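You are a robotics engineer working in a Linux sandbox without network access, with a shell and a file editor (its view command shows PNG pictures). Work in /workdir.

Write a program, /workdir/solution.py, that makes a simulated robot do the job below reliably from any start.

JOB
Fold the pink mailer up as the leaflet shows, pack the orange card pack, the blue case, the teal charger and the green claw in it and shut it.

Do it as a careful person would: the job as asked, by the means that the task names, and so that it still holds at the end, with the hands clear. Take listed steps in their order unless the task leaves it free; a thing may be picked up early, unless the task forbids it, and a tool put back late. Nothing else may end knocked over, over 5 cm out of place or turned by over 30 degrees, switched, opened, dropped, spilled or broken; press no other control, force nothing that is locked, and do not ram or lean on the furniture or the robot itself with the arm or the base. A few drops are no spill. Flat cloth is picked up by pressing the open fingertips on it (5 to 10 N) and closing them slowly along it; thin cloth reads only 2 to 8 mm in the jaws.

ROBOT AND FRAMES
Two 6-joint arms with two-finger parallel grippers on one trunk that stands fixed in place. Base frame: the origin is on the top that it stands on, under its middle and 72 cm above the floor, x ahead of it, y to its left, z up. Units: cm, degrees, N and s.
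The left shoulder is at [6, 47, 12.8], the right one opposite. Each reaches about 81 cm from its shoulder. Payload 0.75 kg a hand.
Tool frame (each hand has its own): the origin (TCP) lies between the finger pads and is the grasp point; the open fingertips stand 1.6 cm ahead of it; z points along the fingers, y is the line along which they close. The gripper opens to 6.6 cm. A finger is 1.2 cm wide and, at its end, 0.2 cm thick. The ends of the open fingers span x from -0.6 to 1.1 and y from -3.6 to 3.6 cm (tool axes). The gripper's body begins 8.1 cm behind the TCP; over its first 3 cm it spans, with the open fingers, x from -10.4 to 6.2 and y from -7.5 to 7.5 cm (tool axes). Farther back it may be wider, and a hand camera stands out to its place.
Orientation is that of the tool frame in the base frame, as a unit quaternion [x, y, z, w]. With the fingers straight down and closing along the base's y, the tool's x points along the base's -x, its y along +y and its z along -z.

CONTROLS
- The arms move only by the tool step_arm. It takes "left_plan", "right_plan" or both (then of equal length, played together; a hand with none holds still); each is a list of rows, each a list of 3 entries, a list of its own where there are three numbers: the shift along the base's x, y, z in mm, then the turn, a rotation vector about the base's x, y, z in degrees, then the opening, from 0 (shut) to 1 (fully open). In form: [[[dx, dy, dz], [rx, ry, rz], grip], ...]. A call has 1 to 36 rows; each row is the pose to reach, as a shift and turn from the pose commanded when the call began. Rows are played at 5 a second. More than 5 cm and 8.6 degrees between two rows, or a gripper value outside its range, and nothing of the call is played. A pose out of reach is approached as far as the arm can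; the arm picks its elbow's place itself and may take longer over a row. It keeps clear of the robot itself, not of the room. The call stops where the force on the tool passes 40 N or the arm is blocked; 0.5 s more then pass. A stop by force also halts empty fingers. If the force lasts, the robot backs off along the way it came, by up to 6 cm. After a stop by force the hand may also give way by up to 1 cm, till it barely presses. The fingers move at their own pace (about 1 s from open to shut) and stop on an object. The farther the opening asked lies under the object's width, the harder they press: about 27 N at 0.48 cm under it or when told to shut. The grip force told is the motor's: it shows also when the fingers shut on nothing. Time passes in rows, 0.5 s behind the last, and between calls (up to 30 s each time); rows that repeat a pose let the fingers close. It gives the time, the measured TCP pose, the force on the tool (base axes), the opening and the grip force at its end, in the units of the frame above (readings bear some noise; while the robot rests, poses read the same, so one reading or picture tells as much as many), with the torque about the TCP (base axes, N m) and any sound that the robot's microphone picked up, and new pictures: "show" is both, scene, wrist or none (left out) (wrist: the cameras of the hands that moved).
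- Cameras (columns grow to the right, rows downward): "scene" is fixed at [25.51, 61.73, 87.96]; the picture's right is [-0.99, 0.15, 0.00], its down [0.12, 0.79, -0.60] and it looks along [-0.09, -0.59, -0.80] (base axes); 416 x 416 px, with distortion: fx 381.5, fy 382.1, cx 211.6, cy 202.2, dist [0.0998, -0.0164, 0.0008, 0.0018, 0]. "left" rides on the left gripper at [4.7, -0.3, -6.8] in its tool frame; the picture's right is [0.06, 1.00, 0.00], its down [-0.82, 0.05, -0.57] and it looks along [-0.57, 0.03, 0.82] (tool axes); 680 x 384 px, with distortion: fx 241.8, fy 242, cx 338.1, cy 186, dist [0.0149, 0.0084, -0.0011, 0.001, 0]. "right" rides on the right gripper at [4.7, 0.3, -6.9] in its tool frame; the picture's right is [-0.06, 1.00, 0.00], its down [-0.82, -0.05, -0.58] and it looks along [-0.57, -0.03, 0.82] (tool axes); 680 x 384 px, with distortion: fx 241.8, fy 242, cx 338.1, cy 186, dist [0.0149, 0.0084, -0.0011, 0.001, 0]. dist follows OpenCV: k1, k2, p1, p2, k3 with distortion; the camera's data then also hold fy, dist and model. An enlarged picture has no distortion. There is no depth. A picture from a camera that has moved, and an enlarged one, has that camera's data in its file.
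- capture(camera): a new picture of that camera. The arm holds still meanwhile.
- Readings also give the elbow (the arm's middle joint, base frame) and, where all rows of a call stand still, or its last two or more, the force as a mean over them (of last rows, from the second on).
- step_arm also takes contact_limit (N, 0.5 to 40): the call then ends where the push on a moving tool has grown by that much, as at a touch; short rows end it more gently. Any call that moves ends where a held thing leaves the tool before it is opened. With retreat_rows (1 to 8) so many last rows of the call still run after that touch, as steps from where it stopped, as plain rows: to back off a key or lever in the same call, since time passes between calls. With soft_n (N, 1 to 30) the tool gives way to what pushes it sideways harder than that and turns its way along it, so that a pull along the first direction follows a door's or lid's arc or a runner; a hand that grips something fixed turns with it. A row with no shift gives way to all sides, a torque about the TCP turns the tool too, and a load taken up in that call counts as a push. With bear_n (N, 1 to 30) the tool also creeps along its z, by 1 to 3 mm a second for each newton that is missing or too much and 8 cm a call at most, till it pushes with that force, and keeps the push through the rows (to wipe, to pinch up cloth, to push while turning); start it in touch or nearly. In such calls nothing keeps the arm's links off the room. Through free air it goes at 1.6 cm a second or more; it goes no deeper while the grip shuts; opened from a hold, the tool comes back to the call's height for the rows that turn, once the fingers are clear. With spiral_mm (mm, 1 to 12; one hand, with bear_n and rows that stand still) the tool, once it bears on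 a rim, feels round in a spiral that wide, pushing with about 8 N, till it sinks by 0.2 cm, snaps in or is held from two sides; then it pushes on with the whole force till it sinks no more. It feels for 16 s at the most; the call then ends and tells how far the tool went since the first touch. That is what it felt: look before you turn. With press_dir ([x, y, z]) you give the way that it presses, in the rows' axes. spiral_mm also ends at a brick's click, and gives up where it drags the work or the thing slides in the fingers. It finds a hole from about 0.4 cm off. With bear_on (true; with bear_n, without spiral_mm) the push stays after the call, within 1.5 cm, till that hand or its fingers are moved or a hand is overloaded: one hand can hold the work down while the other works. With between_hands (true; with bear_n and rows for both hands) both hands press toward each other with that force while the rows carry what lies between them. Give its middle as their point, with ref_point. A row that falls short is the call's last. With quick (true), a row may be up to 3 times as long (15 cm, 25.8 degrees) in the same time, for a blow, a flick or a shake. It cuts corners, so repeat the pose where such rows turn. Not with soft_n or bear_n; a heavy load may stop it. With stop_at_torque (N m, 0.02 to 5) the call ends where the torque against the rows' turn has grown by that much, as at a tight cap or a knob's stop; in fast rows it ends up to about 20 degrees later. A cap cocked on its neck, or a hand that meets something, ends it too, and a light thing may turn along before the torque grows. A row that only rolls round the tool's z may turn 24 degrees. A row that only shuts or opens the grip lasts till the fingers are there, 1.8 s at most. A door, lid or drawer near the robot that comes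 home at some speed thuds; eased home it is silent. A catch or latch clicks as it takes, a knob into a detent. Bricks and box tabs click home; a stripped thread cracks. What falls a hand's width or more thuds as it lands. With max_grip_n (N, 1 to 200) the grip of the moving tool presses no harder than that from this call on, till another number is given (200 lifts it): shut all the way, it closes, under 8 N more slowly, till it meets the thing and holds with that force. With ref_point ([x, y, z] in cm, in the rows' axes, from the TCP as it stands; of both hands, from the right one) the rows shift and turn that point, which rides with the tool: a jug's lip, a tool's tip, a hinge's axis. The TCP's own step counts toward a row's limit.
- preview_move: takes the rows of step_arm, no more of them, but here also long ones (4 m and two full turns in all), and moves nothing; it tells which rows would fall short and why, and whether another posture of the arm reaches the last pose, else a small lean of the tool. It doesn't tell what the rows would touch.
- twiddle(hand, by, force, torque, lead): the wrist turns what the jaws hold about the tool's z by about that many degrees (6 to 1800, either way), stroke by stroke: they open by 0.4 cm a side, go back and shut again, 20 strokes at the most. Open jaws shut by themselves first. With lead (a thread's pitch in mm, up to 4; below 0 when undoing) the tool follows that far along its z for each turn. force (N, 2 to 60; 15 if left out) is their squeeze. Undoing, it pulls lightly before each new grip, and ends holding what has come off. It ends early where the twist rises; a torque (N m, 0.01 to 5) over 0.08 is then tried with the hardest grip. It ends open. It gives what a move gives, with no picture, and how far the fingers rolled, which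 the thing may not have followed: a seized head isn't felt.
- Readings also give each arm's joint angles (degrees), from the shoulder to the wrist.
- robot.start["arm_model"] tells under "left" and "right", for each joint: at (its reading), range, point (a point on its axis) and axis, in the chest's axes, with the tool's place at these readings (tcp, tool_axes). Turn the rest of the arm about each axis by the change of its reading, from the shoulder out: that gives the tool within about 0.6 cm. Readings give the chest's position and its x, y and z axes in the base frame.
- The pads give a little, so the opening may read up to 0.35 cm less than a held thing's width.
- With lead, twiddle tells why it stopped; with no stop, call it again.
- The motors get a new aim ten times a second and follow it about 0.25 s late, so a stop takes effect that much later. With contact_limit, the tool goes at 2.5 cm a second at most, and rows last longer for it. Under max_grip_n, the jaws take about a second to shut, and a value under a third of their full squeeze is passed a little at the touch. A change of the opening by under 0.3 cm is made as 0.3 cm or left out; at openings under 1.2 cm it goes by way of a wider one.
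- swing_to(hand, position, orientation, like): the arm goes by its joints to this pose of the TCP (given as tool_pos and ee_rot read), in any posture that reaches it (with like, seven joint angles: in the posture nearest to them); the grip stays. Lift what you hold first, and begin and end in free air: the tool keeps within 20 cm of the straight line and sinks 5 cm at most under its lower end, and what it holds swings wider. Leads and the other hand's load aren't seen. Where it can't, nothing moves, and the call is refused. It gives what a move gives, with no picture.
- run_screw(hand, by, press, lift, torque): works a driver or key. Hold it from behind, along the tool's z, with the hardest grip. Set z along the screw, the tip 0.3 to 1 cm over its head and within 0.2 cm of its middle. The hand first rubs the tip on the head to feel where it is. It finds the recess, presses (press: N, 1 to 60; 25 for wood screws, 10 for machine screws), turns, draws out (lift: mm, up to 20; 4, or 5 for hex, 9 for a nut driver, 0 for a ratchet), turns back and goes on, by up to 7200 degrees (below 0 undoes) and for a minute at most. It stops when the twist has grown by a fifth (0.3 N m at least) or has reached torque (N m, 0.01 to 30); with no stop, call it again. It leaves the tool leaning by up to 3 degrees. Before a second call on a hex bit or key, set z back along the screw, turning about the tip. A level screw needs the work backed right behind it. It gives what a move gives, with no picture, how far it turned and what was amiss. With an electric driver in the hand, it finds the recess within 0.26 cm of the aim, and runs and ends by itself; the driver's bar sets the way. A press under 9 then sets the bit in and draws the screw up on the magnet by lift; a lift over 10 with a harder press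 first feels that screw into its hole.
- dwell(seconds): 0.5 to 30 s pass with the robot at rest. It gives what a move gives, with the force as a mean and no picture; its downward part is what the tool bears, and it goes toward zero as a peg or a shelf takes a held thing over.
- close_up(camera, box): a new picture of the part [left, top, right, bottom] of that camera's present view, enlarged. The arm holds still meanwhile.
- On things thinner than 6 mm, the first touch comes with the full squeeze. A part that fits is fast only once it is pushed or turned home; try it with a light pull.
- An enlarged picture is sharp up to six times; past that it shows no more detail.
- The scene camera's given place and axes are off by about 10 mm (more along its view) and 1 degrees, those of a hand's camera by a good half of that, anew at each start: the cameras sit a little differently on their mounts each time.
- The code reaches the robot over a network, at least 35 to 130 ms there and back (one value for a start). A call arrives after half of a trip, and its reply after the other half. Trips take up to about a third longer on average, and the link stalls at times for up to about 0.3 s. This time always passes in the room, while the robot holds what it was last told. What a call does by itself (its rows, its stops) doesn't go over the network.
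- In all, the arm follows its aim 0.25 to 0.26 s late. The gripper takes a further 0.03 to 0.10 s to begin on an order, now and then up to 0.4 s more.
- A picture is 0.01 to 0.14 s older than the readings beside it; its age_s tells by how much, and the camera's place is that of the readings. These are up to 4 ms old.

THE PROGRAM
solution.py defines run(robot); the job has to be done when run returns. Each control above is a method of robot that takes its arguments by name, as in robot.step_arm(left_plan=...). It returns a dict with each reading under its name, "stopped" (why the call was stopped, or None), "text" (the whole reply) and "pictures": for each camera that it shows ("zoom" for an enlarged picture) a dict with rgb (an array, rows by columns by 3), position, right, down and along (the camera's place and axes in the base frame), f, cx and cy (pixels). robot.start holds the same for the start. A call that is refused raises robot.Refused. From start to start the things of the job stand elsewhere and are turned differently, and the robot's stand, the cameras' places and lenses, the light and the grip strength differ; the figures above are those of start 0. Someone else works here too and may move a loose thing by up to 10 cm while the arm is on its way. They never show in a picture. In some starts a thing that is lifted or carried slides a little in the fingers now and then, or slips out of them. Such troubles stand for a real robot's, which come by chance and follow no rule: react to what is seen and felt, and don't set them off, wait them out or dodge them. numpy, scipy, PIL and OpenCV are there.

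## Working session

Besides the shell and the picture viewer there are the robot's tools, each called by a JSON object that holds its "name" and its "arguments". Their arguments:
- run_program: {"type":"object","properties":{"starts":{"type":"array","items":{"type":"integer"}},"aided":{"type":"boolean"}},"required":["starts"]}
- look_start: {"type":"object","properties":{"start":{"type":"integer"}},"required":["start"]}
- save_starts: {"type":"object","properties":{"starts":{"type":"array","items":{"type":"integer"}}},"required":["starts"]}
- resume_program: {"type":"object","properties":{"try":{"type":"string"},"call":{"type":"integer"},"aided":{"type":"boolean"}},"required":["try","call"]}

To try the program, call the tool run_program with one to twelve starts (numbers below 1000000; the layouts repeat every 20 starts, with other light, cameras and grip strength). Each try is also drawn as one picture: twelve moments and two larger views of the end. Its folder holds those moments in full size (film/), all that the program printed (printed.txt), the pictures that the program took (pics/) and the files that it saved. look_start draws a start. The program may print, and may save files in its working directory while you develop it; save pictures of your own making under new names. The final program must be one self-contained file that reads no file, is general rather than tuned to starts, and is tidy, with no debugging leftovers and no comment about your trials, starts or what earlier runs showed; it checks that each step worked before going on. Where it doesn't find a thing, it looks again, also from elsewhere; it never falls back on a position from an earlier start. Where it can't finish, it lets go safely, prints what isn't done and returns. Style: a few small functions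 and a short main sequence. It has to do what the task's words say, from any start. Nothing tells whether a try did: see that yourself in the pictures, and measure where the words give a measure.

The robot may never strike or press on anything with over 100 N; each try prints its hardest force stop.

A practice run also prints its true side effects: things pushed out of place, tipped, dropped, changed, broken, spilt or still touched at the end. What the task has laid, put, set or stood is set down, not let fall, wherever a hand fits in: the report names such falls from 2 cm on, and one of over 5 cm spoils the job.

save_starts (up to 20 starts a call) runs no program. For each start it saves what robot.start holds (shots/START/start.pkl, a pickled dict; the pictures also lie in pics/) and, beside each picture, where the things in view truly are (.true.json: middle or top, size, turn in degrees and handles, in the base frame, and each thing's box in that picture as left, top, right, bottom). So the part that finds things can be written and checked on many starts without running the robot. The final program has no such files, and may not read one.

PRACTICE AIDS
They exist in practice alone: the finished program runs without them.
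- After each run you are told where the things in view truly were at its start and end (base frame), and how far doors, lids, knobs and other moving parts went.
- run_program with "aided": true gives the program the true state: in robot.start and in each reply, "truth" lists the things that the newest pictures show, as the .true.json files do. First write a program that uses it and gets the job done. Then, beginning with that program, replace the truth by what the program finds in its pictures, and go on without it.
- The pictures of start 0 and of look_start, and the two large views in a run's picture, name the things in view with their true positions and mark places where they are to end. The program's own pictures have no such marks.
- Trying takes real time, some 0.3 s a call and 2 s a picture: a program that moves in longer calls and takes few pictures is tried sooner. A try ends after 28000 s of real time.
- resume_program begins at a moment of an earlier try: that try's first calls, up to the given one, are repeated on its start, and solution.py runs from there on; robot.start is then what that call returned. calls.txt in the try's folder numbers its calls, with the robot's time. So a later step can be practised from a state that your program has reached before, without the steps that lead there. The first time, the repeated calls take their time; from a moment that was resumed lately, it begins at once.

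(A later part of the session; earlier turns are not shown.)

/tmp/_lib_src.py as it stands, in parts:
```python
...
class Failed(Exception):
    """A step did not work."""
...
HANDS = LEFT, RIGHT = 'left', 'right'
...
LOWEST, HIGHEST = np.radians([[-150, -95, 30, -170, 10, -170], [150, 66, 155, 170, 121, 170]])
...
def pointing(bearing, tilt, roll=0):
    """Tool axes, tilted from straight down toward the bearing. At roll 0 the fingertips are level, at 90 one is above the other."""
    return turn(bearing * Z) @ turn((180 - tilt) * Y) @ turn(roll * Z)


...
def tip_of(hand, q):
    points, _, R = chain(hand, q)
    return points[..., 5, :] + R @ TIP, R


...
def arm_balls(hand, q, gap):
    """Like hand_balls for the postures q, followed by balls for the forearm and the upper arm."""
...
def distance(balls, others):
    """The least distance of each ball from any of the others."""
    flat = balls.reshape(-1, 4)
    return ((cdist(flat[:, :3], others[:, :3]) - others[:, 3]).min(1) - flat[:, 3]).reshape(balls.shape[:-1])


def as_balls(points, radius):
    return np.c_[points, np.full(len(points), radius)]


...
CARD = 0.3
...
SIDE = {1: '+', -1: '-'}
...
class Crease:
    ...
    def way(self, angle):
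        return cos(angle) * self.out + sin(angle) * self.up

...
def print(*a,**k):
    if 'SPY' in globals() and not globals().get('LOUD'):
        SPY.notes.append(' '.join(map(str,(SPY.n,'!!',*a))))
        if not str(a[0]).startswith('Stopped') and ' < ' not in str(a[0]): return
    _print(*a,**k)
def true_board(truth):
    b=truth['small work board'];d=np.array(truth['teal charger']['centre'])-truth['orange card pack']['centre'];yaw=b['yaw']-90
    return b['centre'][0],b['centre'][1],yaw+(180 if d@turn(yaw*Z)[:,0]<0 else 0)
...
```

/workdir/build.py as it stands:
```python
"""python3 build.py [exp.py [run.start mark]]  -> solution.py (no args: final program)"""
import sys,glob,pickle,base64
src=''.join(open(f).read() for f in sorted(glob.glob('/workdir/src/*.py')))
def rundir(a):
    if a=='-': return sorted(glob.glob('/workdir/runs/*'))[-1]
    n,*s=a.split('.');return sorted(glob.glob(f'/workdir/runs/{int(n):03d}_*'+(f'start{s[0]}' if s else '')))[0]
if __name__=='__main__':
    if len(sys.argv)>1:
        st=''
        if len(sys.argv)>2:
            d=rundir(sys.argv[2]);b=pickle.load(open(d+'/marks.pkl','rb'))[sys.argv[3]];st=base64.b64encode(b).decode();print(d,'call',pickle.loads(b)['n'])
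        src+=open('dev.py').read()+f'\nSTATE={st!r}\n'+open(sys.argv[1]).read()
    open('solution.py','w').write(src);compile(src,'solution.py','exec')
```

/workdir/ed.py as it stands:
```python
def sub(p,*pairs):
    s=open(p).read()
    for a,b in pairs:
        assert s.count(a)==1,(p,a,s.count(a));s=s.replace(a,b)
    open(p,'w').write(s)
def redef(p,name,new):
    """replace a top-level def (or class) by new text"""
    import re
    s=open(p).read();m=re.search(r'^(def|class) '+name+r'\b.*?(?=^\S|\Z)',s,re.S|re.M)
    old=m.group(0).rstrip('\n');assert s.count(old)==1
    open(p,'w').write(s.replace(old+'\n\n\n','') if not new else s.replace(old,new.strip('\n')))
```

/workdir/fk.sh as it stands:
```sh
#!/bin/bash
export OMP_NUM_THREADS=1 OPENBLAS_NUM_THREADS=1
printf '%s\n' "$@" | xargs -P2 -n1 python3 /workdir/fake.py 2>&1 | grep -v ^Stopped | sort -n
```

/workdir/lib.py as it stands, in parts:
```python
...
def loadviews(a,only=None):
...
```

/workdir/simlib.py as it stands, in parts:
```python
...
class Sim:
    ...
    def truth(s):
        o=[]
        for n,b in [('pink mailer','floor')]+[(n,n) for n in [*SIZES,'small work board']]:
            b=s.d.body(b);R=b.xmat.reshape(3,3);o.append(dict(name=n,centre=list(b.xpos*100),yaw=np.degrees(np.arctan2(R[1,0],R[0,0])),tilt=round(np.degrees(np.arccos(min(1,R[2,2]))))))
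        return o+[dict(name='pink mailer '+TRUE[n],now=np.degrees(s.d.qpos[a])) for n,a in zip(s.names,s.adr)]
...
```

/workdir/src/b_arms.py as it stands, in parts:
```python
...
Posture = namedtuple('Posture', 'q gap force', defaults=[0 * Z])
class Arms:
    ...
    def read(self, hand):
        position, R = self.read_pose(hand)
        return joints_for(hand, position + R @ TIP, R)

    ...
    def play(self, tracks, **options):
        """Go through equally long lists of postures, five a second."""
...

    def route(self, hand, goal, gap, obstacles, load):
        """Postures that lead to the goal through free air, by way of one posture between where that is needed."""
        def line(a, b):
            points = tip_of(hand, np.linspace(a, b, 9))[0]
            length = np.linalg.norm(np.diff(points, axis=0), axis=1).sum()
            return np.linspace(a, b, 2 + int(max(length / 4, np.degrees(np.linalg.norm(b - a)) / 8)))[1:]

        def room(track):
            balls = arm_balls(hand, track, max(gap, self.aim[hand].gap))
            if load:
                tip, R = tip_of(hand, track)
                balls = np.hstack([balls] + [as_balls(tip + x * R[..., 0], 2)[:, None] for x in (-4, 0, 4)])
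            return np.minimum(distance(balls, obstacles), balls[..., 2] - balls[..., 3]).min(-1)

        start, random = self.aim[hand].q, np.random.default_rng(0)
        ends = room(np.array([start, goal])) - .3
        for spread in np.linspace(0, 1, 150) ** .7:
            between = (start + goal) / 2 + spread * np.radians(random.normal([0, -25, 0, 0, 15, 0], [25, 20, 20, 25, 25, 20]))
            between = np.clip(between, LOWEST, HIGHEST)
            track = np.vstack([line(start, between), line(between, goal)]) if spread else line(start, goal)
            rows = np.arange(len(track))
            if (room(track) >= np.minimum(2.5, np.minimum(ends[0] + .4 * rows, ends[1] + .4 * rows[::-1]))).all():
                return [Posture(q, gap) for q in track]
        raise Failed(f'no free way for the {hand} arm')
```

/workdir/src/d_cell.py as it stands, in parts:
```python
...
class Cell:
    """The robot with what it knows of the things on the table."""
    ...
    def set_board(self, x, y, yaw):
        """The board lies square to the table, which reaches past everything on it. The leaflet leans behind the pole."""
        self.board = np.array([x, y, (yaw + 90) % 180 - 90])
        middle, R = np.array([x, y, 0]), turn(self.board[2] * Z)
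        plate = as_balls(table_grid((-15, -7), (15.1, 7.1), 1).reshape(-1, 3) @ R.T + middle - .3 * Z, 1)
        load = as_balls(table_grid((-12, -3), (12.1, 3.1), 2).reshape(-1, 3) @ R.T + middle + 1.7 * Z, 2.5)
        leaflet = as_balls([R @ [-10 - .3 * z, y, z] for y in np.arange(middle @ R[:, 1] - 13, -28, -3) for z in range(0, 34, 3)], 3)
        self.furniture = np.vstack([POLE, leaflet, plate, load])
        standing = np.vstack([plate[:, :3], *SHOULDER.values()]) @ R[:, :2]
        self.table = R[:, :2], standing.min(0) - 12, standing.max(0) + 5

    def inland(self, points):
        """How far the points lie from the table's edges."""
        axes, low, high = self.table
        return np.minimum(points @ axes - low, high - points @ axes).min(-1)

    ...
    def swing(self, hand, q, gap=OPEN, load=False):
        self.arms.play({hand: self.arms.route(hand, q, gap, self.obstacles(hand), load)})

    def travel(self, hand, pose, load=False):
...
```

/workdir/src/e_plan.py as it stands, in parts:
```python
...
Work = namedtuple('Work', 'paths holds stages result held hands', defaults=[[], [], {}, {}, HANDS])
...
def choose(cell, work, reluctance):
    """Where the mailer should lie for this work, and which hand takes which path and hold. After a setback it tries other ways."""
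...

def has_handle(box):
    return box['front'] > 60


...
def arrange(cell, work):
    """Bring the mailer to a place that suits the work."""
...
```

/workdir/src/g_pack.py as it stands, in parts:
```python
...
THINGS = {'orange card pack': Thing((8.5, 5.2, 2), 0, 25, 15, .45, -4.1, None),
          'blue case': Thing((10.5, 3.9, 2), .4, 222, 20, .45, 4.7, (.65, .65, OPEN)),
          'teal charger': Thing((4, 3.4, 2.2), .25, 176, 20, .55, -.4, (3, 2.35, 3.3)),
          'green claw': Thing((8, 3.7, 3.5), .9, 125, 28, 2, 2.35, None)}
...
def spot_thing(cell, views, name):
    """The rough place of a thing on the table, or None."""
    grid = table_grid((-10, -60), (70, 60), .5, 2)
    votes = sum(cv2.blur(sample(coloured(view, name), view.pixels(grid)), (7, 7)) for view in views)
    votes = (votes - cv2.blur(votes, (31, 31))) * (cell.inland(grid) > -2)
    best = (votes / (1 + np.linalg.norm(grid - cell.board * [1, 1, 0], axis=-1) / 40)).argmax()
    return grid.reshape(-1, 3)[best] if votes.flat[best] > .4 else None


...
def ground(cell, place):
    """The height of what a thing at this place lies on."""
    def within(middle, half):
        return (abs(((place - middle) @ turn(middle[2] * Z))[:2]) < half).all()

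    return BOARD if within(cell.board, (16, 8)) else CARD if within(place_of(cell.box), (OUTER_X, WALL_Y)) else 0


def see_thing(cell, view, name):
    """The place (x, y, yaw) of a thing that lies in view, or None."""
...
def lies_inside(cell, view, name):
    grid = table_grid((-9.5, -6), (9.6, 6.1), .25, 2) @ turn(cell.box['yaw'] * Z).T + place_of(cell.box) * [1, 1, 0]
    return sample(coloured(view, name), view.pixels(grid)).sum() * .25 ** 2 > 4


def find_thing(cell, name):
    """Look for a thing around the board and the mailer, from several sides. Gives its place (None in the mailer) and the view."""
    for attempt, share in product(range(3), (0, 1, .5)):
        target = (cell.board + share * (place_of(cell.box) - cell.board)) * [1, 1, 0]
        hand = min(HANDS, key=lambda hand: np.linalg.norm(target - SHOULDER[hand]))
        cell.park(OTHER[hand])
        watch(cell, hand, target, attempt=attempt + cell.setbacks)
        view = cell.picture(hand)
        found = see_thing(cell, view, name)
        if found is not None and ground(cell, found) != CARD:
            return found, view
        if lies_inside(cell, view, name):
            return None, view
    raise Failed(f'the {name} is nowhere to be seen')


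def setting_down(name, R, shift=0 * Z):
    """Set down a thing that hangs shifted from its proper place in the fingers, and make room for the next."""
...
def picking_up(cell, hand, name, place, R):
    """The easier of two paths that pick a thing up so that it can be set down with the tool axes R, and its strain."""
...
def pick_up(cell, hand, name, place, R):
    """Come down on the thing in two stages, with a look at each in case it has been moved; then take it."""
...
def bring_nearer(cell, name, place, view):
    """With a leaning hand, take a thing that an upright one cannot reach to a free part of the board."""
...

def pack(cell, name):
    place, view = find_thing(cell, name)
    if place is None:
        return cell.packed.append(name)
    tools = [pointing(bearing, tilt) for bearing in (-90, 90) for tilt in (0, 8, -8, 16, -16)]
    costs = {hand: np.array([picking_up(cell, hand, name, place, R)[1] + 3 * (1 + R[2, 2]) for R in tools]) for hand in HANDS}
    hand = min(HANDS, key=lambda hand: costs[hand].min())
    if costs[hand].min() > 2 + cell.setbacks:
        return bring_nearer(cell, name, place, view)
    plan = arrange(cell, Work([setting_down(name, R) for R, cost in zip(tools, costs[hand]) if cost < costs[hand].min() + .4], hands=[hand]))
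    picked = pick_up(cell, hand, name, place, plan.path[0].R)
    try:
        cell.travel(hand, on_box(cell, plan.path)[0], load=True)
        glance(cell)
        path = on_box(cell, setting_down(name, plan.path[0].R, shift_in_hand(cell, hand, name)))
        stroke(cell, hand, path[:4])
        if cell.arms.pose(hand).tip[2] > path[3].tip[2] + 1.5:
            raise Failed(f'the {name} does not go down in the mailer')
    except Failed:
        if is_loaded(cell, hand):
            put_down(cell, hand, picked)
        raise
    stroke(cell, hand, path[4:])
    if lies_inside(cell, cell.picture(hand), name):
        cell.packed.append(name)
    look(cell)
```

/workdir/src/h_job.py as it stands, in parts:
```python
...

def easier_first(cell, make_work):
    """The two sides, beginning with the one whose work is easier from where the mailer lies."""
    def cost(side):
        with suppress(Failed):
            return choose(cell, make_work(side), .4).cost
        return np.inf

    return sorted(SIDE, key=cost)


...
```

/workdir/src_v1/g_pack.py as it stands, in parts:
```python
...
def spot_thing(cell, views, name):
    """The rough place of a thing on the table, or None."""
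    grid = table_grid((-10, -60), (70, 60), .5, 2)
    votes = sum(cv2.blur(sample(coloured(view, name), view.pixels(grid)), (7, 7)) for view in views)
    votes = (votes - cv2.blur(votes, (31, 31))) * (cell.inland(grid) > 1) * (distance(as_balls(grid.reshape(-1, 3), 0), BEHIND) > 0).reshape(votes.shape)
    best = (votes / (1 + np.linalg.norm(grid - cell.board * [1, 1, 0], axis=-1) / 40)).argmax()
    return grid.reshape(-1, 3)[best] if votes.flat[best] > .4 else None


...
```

View /workdir/v/a.png

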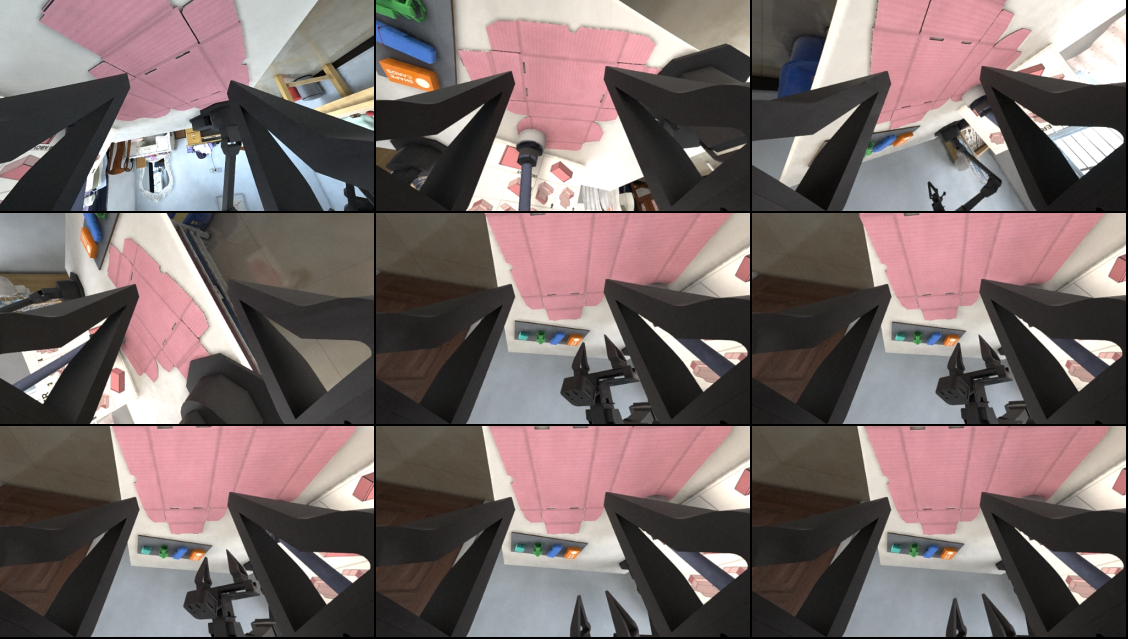

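```bash
cd /workdir; python3 - <<'E'
from ed import *
sub('src/d_cell.py',("""        leaflet = as_balls([R @ [-10 - .3 * z, y, z] for y in np.arange(middle @ R[:, 1] - 13, -28, -3) for z in range(0, 34, 3)], 3)
""","""        leaflet = as_balls([R @ [-11 - z / 3, y, z] for y in range(-24, 19, 3) for z in range(0, 43, 3)], 3)
        leaflet = leaflet[distance(leaflet * [1, 1, 0, 1], plate) > 1]
"""))
s=open('src/b_arms.py').read()
i=s.index("    def route(self")
s=s[:i].rstrip('\n')+'''


def joint_line(hand, a, b):
    """Rows that go straight from the posture a to b."""
    length = np.linalg.norm(np.diff(tip_of(hand, np.linspace(a, b, 7))[0], axis=0), axis=1).sum()
    return np.linspace(a, b, 2 + int(max(length / 4, np.degrees(np.linalg.norm(b - a)) / 8)))[1:]


def route(hand, start, goal, room):
    """Rows from start to goal that keep room(postures) up: two trees of postures grow at random until they meet."""
    def is_free(a, b):
        track = np.linspace(a, b, 3 + int(np.linalg.norm(b - a) / .06))
        return (room(track) >= np.minimum(margin, (at_ends + 4 * cdist(track, [start, goal])).min(1))).all()

    def shortened(way):
        skip = next(n for n in range(len(way) - 1, 0, -1) if n == 1 or is_free(way[0], way[n]))
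        return [*joint_line(hand, way[0], way[skip]), *(shortened(way[skip:]) if skip < len(way) - 1 else [])]

    at_ends, random, trees = room(np.array([start, goal])) - .3, np.random.default_rng(0), ([[start]], [[goal]])
    for count, margin in enumerate(np.linspace(2.5, .8, 2000)):
        mine, other = trees[count % 2], trees[1 - count % 2]
        branch = mine[random.integers(len(mine))]
        step = np.radians(random.normal([0, -12, 0, 0, 0, 0], [20, 20, 20, 30, 30, 30])) * random.uniform(.1, 1) * (count > 0)
        branch = branch + [np.clip(branch[-1] + step, LOWEST, HIGHEST)]
        if is_free(*branch[-2:]):
            mine.append(branch)
            nearest = min(other, key=lambda twig: np.linalg.norm(twig[-1] - branch[-1]))
            for twig in other[0], other[-1], nearest:
                if is_free(branch[-1], twig[-1]):
                    return shortened((branch + twig[::-1])[::1 - count % 2 * 2])
    raise Failed(f'no free way for the {hand} arm')
'''
open('src/b_arms.py','w').write(s)
sub('src/d_cell.py',("""        self.arms.play({hand: self.arms.route(hand, q, gap, self.obstacles(hand), load)})
""","""        def room(track):
            balls = arm_balls(hand, track, max(gap, self.arms.aim[hand].gap))
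            if load:
                tip, R = tip_of(hand, track)
                balls = np.hstack([balls] + [as_balls(tip + x * R[..., 0], 2)[:, None] for x in (-4, 0, 4)])
            return np.minimum(distance(balls, obstacles), balls[..., 2] - balls[..., 3]).min(-1)

        obstacles = self.obstacles(hand)
        self.arms.play({hand: [Posture(row, gap) for row in route(hand, self.arms.aim[hand].q, q, room)]})
"""))
sub('src/e_plan.py',("def has_handle(box):",'''def difficulty(cell, work):
    with suppress(Failed):
        return choose(cell, work, .4).cost
    return np.inf


def has_handle(box):'''))
redef('src/h_job.py','easier_first','''
def easier_first(cell, make_work):
    """The two sides, beginning with the one whose work is easier from where the mailer lies."""
    return sorted(SIDE, key=lambda side: difficulty(cell, make_work(side)))
''')
s=open('src/g_pack.py').read()
a=s.index("    tools = [pointing(bearing, tilt) for bearing");b=s.index("    picked = pick_up(")
s=s[:a]+'''    work = packing_work(cell, name, place)
    if work is None:
        return bring_nearer(cell, name, place, view)
    plan = arrange(cell, work)
    hand = plan.worker
'''+s[b:]
s=s.replace("def pack(cell, name):",'''def packing_work(cell, name, place):
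    """The work of setting the thing down for the hand that has it easier, or None if it is hard for both."""
    tools, best = [pointing(bearing, tilt) for bearing in (-90, 90) for tilt in (0, 8, -8, 16, -16)], (1.3 + cell.setbacks, None)
    for hand in HANDS:
        costs = [picking_up(cell, hand, name, place, R)[1] + 3 * (1 + R[2, 2]) for R in tools]
        if min(costs) < best[0]:
            work = Work([setting_down(name, R) for R, cost in zip(tools, costs) if cost < min(costs) + .4], hands=[hand])
            best = min(best, (min(costs) + difficulty(cell, work) / 3, work), key=lambda option: option[0])
    return best[1]


def pack(cell, name):''')
open('src/g_pack.py','w').write(s)
E
timeout 570 ./fk.sh 0 1 2 4 5 7 8 10 12 14 16 18 19
```

```text
0 (19 -2 53) fr:[24 -4 53]~-1.4r0.1 fr:r0.2 be+:l0.0 be+:l0.0 be-:r0.1 be-:[26 -10 33]r0.0 ba:[26 -8 -37]l0.0 fe+:r0.0 fe-:[30 -12 -77]l0.0 laso:l0.4[30 -8 -257]r0.1 laso:[30 -8 -277]l0.0[14 -10 -297]l0.2 ocpr:<the orange card pack i>[17 3 -277]l0.2 bcl:l0.0 tce:l0.0 gcr:l0.0 w+:[20 -12 -297]l0.3 w-:[20 8 -237]r0.4 tu:[26 6 -237]l0.2 li:l0.0 | 400 calls 1200 s, cpu 43
1 (22 -15 46) fr:r0.2 fr:r0.3 be+:l0.1 be+:[20 -20 56]l0.0 be-:[20 -20 16]r0.0 be-:r0.0 ba:[12 -10 -104]~-0.2r0.0 fe-:[12 -10 -134]l0.0 fe+:[26 -14 -244]l0.0 laso:[20 -8 -204]r0.0[30 -8 -244]r0.3 laso:[24 -20 -274]l0.0[12 -10 -294]l0.2 ocpr:[20 2 -244]l0.0 bcl:l0.0 tce:{r 39 14 tilt48}l0.0 gcr:{r 41 12 tilt40}l0.0 w+:[20 -8 -304]l0.3 w-:[18 8 -234]r0.3 tu:[24 -2 -244]l0.2 li:l0.2 | 417 calls 1285 s, cpu 40
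2 (19 -8 117) fr:[22 -10 137]~-2.3l0.0 fr:[22 -14 137]l0.2 be-:r0.2 be-:r0.0 be+:[22 -14 37]l0.0 be+:l0.1 ba:[22 -10 -63]l0.0 fe-:[26 -16 -83]l0.0 fe+:[22 -8 -43]r0.2 laso:[20 -10 -63]r0.0[22 -8 -53]r0.6 laso:l0.3[26 -4 97]~-1.7r0.3 ocpr:[20 2 117]l0.0 bcl:l0.0 tce:l0.0 gcr:l0.0 w+:[16 -12 57]l0.3 w-:[16 -4 -123][20 -4 -118]l0.6 tu:[24 -2 -248]l0.2 li:l0.2 | 408 calls 1237 s, cpu 45
4 (17 -26 48) fr:[18 -22 78]r0.2 fr:r0.5 be+:l0.2 be+:l0.1 be-:[26 -10 128]r0.0 be-:r0.0 ba:[10 -14 248]r0.5 fe-:l0.2 fe+:[26 -14 118]~0.2l0.0 laso:[18 -10 158]r0.0[24 -14 108]r1.0 laso:[16 -20 78]l0.0[10 -12 68]l0.4 ocpr:[18 2 128]l0.0 bcl:l0.0 tce:{r 36 10 tilt32}l0.0 gcr:{r 38 8 tilt32}l0.0 w+:[14 -8 48]l0.3 w-:[16 6 128]r0.5 tu:[28 -16 48]r0.2 li:r0.0 | 409 calls 1290 s, cpu 38
5 (18 -19 64) fr:r0.3 fr:r0.4 be+:l0.2 be+:l0.2 be-:[14 -24 14]r0.0 be-:r0.1 ba:[10 -14 -116]~-0.4r0.6 fe-:l0.2 fe+:[28 -14 -236]~0.3l0.0 laso:[18 -10 -206]r0.0[26 -8 -236]r0.6 laso:[14 -20 -286]l0.0[10 -12 -296]l0.5 ocpr:[18 0 -236]l0.0 bcl:l0.0 tce:[20 -14 -236]r0.0 gcr:{r 38 7 tilt32}[20 -2 -236]l0.0 w+:[16 -10 -306]l0.3 w-:[14 6 -226]r0.4 tu:[28 -18 -316]r0.2 li:r0.0 | 415 calls 1328 s, cpu 39
7 (24 -21 74) fr:r0.3 fr:r0.2 be+:l0.0 be+:l0.0 be-:[24 -4 124]r0.0 be-:r0.0 ba:[12 -10 254]r0.0 fe-:[10 -12 224]l0.0 fe+:[30 -14 124]l0.0 laso:[22 -6 144]r0.0[28 -10 114]r0.4 laso:[20 -26 114]l0.0[12 -10 64]l0.2 ocpr:[16 18 64]~0.0l0.0 bcl:l0.0 tce:{r 39 13 tilt40}l0.0 gcr:{r 41 11 tilt40}l0.0 w+:[24 -10 64]~-0.0l0.4 w-:[14 6 134]r0.3 tu:[28 -10 54]r0.2 li:r0.0 | 419 calls 1329 s, cpu 43
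8 (23 -2 111) fr:[26 -2 131]~-0.7l0.0 fr:l0.2 be-:r0.0 be-:r0.0 be+:[28 -4 71]l0.0 be+:[28 -8 71]l0.0 ba:[26 -8 -39]l0.0 fe+:r0.0 fe-:[30 -12 -79]l0.0 laso:l0.3[30 -8 -259]r0.1 laso:[30 -8 -279]l0.0[14 -8 -299]l0.2 ocpr:<the orange card pack i>[17 3 -269]l0.2 bcl:l0.0 tce:l0.0 gcr:l0.0 w+:[16 -8 -309]l0.3 w-:[16 6 -229]r0.3 tu:[24 -2 -249]l0.2 li:l0.1 | 410 calls 1243 s, cpu 45
10 (20 -2 107) fr:[26 -2 127]~-2.3l0.0 fr:l0.2 be-:r0.0 be-:r0.0 be+:[30 -4 77]l0.0 be+:l0.0 ba:[26 -8 -43]l0.0 fe+:r0.0 fe-:[26 -16 -83]l0.0 laso:l0.3[32 -4 87]r0.1 laso:[30 -4 87]l0.0[24 -2 67]l0.3 ocpr:<the orange card pack i>[19 3 87]l0.2 bcl:l0.0 tce:l0.0 gcr:l0.0 w+:[16 -12 57]l0.3 w-:[18 8 127]r0.3 tu:[26 6 127]l0.2 li:l0.0 | 402 calls 1209 s, cpu 43
12 (28 -4 85) fr:[26 -6 55]r0.0 fr:r0.2 be+:l0.0 be+:[28 -14 55]l0.0 be-:[24 -12 35]r0.0 be-:[28 -14 25]r0.0 ba:[28 -8 -45]l0.0 fe+:r0.0 fe-:[30 -14 -75]l0.0 laso:l0.4[32 -4 85]r0.1 laso:l0.0[24 -2 65]l0.3 ocpr:[18 4 85]l0.0 bcl:l0.0 tce:l0.0 gcr:l0.0 w+:[24 -10 65]l0.3 w-:[26 8 115]r0.3 tu:[26 2 115]l0.2 li:l0.0 | 400 calls 1212 s, cpu 47
14 (14 -19 49) fr:[16 -18 89]~-0.2r0.1 fr:r0.2 be+:[28 -16 119]l0.0 be+:l0.1 be-:[26 -10 129]r0.0 be-:r0.0 ba:[10 -14 249]r0.5 fe-:l0.3 fe+:[26 -16 119]~0.2l0.0 laso:[18 -10 159]r0.0[26 -10 119]r0.7 laso:[16 -20 79]l0.0[12 -12 79]l0.5 ocpr:[18 0 119]l0.0 bcl:l0.0 tce:{r 36 10 tilt32}l0.0 gcr:{r 38 8 tilt32}l0.0 w+:[20 -10 59]l0.3 w-:[16 6 129]r0.5 tu:[28 -16 49]r0.2 li:r0.0 | 417 calls 1310 s, cpu 43
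16 (15 -21 37) fr:[16 -22 77]r0.2 fr:[18 -22 77]r0.2 be+:l0.1 be+:l0.0 be-:[26 -10 127]r0.0 be-:r0.0 ba:[10 -14 247]r0.5 fe-:l0.2 fe+:[26 -14 117]~0.3l0.0 laso:[18 -10 157]r0.0[24 -8 127]r0.8 laso:[16 -20 77]l0.0[10 -12 67]l0.4 ocpr:[18 2 127]l0.0 bcl:l0.0 tce:{r 36 10 tilt32}l0.0 gcr:{r 38 8 tilt32}l0.0 w+:[16 -12 57]l0.3 w-:[14 6 137]r0.6 tu:[28 -16 47]r0.2 li:r0.0 | 419 calls 1311 s, cpu 48
18 (24 -20 20) fr:r0.3 fr:r0.3 be-:r0.1 be-:r0.0 be+:[24 -22 50]l0.0 be+:l0.4 ba:[12 -10 -110]~-0.1[12 -10 -105]r0.0 fe-:l0.4 fe+:[30 -14 -235]l0.0 laso:[20 -12 -235]r0.0[26 -14 -255]r0.7 laso:[24 -20 -275]l0.0[12 -8 -295]l0.3 ocpr:[14 18 -295]~-0.4l0.0 bcl:l0.0 tce:{r 37 15 tilt48}l0.0 gcr:l0.0 w+:[24 -10 -295]~-0.4l0.3 w-:[16 10 -235]r0.4 tu:[28 -8 -305]r0.2 li:r0.0 | 410 calls 1276 s, cpu 40
19 (13 -28 59) fr:[12 -24 89]r0.4 fr:[16 -26 89]r0.2 be+:l0.4 be+:[18 -10 149]r0.1 be-:r0.1 be-:r0.0 ba:[40 -4 229]r0.7 fe+:r0.2 fe-:[18 -10 139]r0.0 laso:[16 -10 159]r0.0[34 -12 229]l0.4 laso:[12 -12 199]r0.2[18 -8 319][18 -6 320]r1.3 ocpr:[12 -12 220]~-0.1l0.1 bcl:[18 -8 150]l0.0 tce:l0.2 gcr:l0.0 w+:[16 -14 60]l0.4 w-:<no place on the table >[9 -11 230][13 -15 239]l3.3 tu:[30 -16 409]r0.3 li:r0.1 | 446 calls 1410 s, cpu 52
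```

```bash
cd /workdir; python3 - <<'E'
from ed import *
sub('src/d_cell.py',("for y in range(-24, 19, 3)","for y in range(-27, 22, 3)"))
sub('src/g_pack.py',("(1.3 + cell.setbacks, None)","(1.7 + cell.setbacks, None)"))
E
cat > t12.py <<'E'
exec(open('lib.py').read())
V=loadviews('40.10');c=Cell.__new__(Cell);c.set_board(*true_board(V[-1].truth))
for v in V:
    if v.e['n']>560: break
    c.box=v.e['box'];o=f"{v.e['n']} {v.camera[0]}"
    for n in THINGS:
        f=see_thing(c,v,n);t=v.truth.get(n)
        o+=f' | {n[0]} '+('IN ' if lies_inside(c,v,n) else '')+('-' if f is None else '%.1f %.1f g%.1f'%(*(f[:2]-t['centre'][:2]),ground(c,f)))
    if v.camera!='right': print(o)
E
python3 t12.py; timeout 500 ./fk.sh 0 1 4 7 18 5
```

```text
466 l | o -0.1 0.5 g0.6 | b -0.2 0.2 g0.6 | t -0.4 1.2 g0.6 | g -0.2 0.3 g0.6
472 s | o - | b - | t - | g -
475 l | o - | b - | t - | g -
478 l | o -0.0 0.4 g0.6 | b -0.1 0.2 g0.6 | t -0.1 1.0 g0.6 | g 0.6 0.4 g0.6
480 l | o 0.0 0.2 g0.6 | b -0.1 0.1 g0.6 | t - | g -
485 l | o IN - | b - | t - | g -
489 s | o IN - | b - | t - | g -
491 l | o IN -0.2 -0.0 g0.3 | b - | t - | g -
494 l | o IN - | b -0.2 -0.0 g0.6 | t -0.2 0.9 g0.6 | g -0.0 0.1 g0.6
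496 l | o IN -0.8 6.1 g0.3 | b -0.1 0.1 g0.6 | t -0.0 0.9 g0.6 | g 0.3 0.0 g0.6
498 l | o - | b -0.2 0.1 g0.6 | t - | g 0.3 0.0 g0.6
501 l | o IN -1.0 1.8 g0.3 | b -0.3 0.1 g0.6 | t -0.0 0.8 g0.6 | g 0.0 -0.1 g0.6
503 l | o - | b -0.2 0.1 g0.6 | t - | g -0.1 -0.1 g0.6
508 l | o IN 22.2 30.8 g0.0 | b IN - | t - | g -
514 s | o IN -1.1 -0.5 g0.3 | b IN -1.3 -1.1 g0.3 | t - | g -
516 l | o IN -0.3 0.2 g0.3 | b IN 0.4 -0.9 g0.3 | t - | g -
519 l | o IN - | b - | t -0.4 1.1 g0.6 | g -0.1 0.3 g0.6
521 l | o IN - | b - | t 0.2 0.9 g0.6 | g 0.0 -0.0 g0.6
523 l | o - | b - | t 0.1 0.9 g0.6 | g 0.1 0.1 g0.6
528 l | o IN - | b IN 0.3 0.4 g0.3 | t IN - | g -
534 s | o IN -1.2 -0.6 g0.3 | b IN 0.2 0.3 g0.3 | t IN 0.4 -0.5 g0.3 | g -
537 l | o IN 0.3 -1.2 g0.3 | b IN 0.4 -1.1 g0.3 | t IN -1.0 0.5 g0.3 | g -
541 l | o IN - | b - | t - | g 0.0 0.1 g0.6
543 l | o IN -0.5 2.1 g0.3 | b - | t IN -0.9 1.3 g0.3 | g 0.1 0.2 g0.6
545 l | o - | b - | t - | g 0.1 0.2 g0.6
550 l | o IN - | b IN - | t IN -0.7 -0.6 g0.3 | g IN -
554 s | o IN -1.2 -0.5 g0.3 | b IN 0.2 0.2 g0.3 | t - | g -
557 l | o IN 0.1 -0.5 g0.3 | b IN 0.3 -1.0 g0.3 | t IN -1.1 0.3 g0.3 | g IN 0.0 -1.2 g0.3
0 (19 -2 53) fr:[24 -4 53]~-1.4r0.1 fr:r0.2 be+:l0.0 be+:l0.0 be-:r0.1 be-:[26 -10 33]r0.0 ba:[26 -8 -37]l0.0 fe+:r0.0 fe-:[30 -12 -77]l0.0 laso:l0.4[30 -8 -257]r0.1 laso:[30 -8 -277]l0.0[14 -10 -297]l0.2 ocpr:[16 4 -277]l0.0 bcl:l0.0 tce:l0.0 gcr:l0.0 w+:[20 -12 -297]l0.3 w-:[20 8 -237]r0.4 tu:[26 6 -237]l0.2 li:l0.0 | 390 calls 1179 s, cpu 46
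1 (22 -15 46) fr:r0.2 fr:r0.3 be+:l0.1 be+:[20 -20 56]l0.0 be-:[20 -20 16]r0.0 be-:r0.0 ba:[12 -10 -114]~-0.2r0.1 fe-:l0.4 fe+:[30 -14 -234]l0.0 laso:[20 -8 -204]r0.0[30 -8 -244]r0.3 laso:[24 -20 -274]l0.0[12 -10 -294]l0.2 ocpr:[20 2 -244]l0.0 bcl:l0.0 tce:{r 39 14 tilt48}l0.0 gcr:{r 41 12 tilt40}l0.0 w+:[20 -8 -304]l0.3 w-:[18 8 -234]r0.3 tu:[24 -2 -244]l0.2 li:l0.2 | 407 calls 1256 s, cpu 41
4 (17 -26 48) fr:[18 -22 78]r0.2 fr:[20 -24 78]r0.2 be+:l0.1 be+:l0.3 be-:[26 -10 128]r0.0 be-:r0.0 ba:[24 -8 128]r1.3 fe-:r0.1 fe+:l0.2 laso:[28 -12 128]l0.1[24 -14 108]l1.3 laso:[22 -4 128]r0.0r0.6 ocpr:[18 2 128]l0.0 bcl:l0.0 tce:{r 36 10 tilt32}l0.0 gcr:{r 38 8 tilt32}l0.0 w+:[14 -8 48]l0.3 w-:[16 6 128]r0.5 tu:[20 -12 38]r0.2 li:[22 -14 38]r0.0 | 412 calls 1277 s, cpu 50
5 (18 -19 64) fr:[16 -22 74]r0.2 fr:[20 -24 74]r0.2 be+:l0.1 be+:[16 -22 74]l0.0 be-:[16 -22 14][14 -22 4]r0.0 be-:r0.0 ba:[26 -10 124]r1.4 fe-:r0.0 fe+:l0.1 laso:[28 -16 124]l0.1[26 -12 114]l1.7 laso:[20 -6 114]r0.0r0.3 ocpr:[18 0 124]l0.0 bcl:l0.0 tce:[20 -14 124]r0.0 gcr:{r 38 7 tilt32}[20 -2 124]l0.0 w+:[16 -10 54]l0.3 w-:[14 6 134]r0.4 tu:[30 -18 44]r0.2 li:[28 -18 34]r0.0 | 440 calls 1425 s, cpu 58
7 (24 -21 74) fr:r0.3 fr:r0.2 be+:l0.0 be+:l0.0 be-:[24 -4 124]r0.0 be-:r0.0 ba:[12 -10 254]r0.0 fe-:[10 -12 224]l0.0 fe+:[30 -14 124]l0.0 laso:[22 -6 144]r0.0[28 -10 114]r0.4 laso:[20 -26 114]l0.0[12 -10 64]l0.2 ocpr:[18 20 64]~0.2l0.0 bcl:l0.0 tce:{r 39 13 tilt40}l0.0 gcr:{r 41 11 tilt40}l0.0 w+:[24 -10 64]~0.0l0.4 w-:[14 6 134]r0.3 tu:[28 -10 54]r0.2 li:r0.0 | 421 calls 1358 s, cpu 44
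18 (24 -20 20) fr:r0.3 fr:r0.3 be-:r0.1 be-:r0.0 be+:[24 -22 50]l0.0 be+:l0.4 ba:[12 -10 -110]~-0.1[12 -10 -105]r0.0 fe-:l0.4 fe+:[30 -14 -235]l0.0 laso:[20 -12 -235]r0.0[26 -14 -255]r0.7 laso:[24 -20 -275]l0.0[12 -8 -295]l0.3 ocpr:[14 18 -295]~-0.4l0.0 bcl:l0.0 tce:{r 37 15 tilt48}l0.0 gcr:l0.0 w+:[24 -10 -295]~-0.4l0.3 w-:[16 10 -235]r0.4 tu:[28 -8 -305]r0.2 li:r0.0 | 410 calls 1276 s, cpu 41
```

```bash
cd /workdir; python3 - <<'E'
from ed import *
sub('src/d_cell.py',("for y in range(-27, 22, 3)","for y in range(-27, 19, 3)"))
sub('src/g_pack.py',("(cell.inland(grid) > -2)","(cell.inland(grid) > 1)"),
("""        found = see_thing(cell, view, name)
        if found is not None and ground(cell, found) != CARD:
            return found, view
        if lies_inside(cell, view, name):
            return None, view
""","""        if lies_inside(cell, view, name):
            return None, view
        if (found := see_thing(cell, view, name)) is not None:
            return found, view
"""))
E
echo "" > e0.py; python3 build.py e0.py; rm -rf src_v2; cp -r src src_v2
```

```text
(no output)
```

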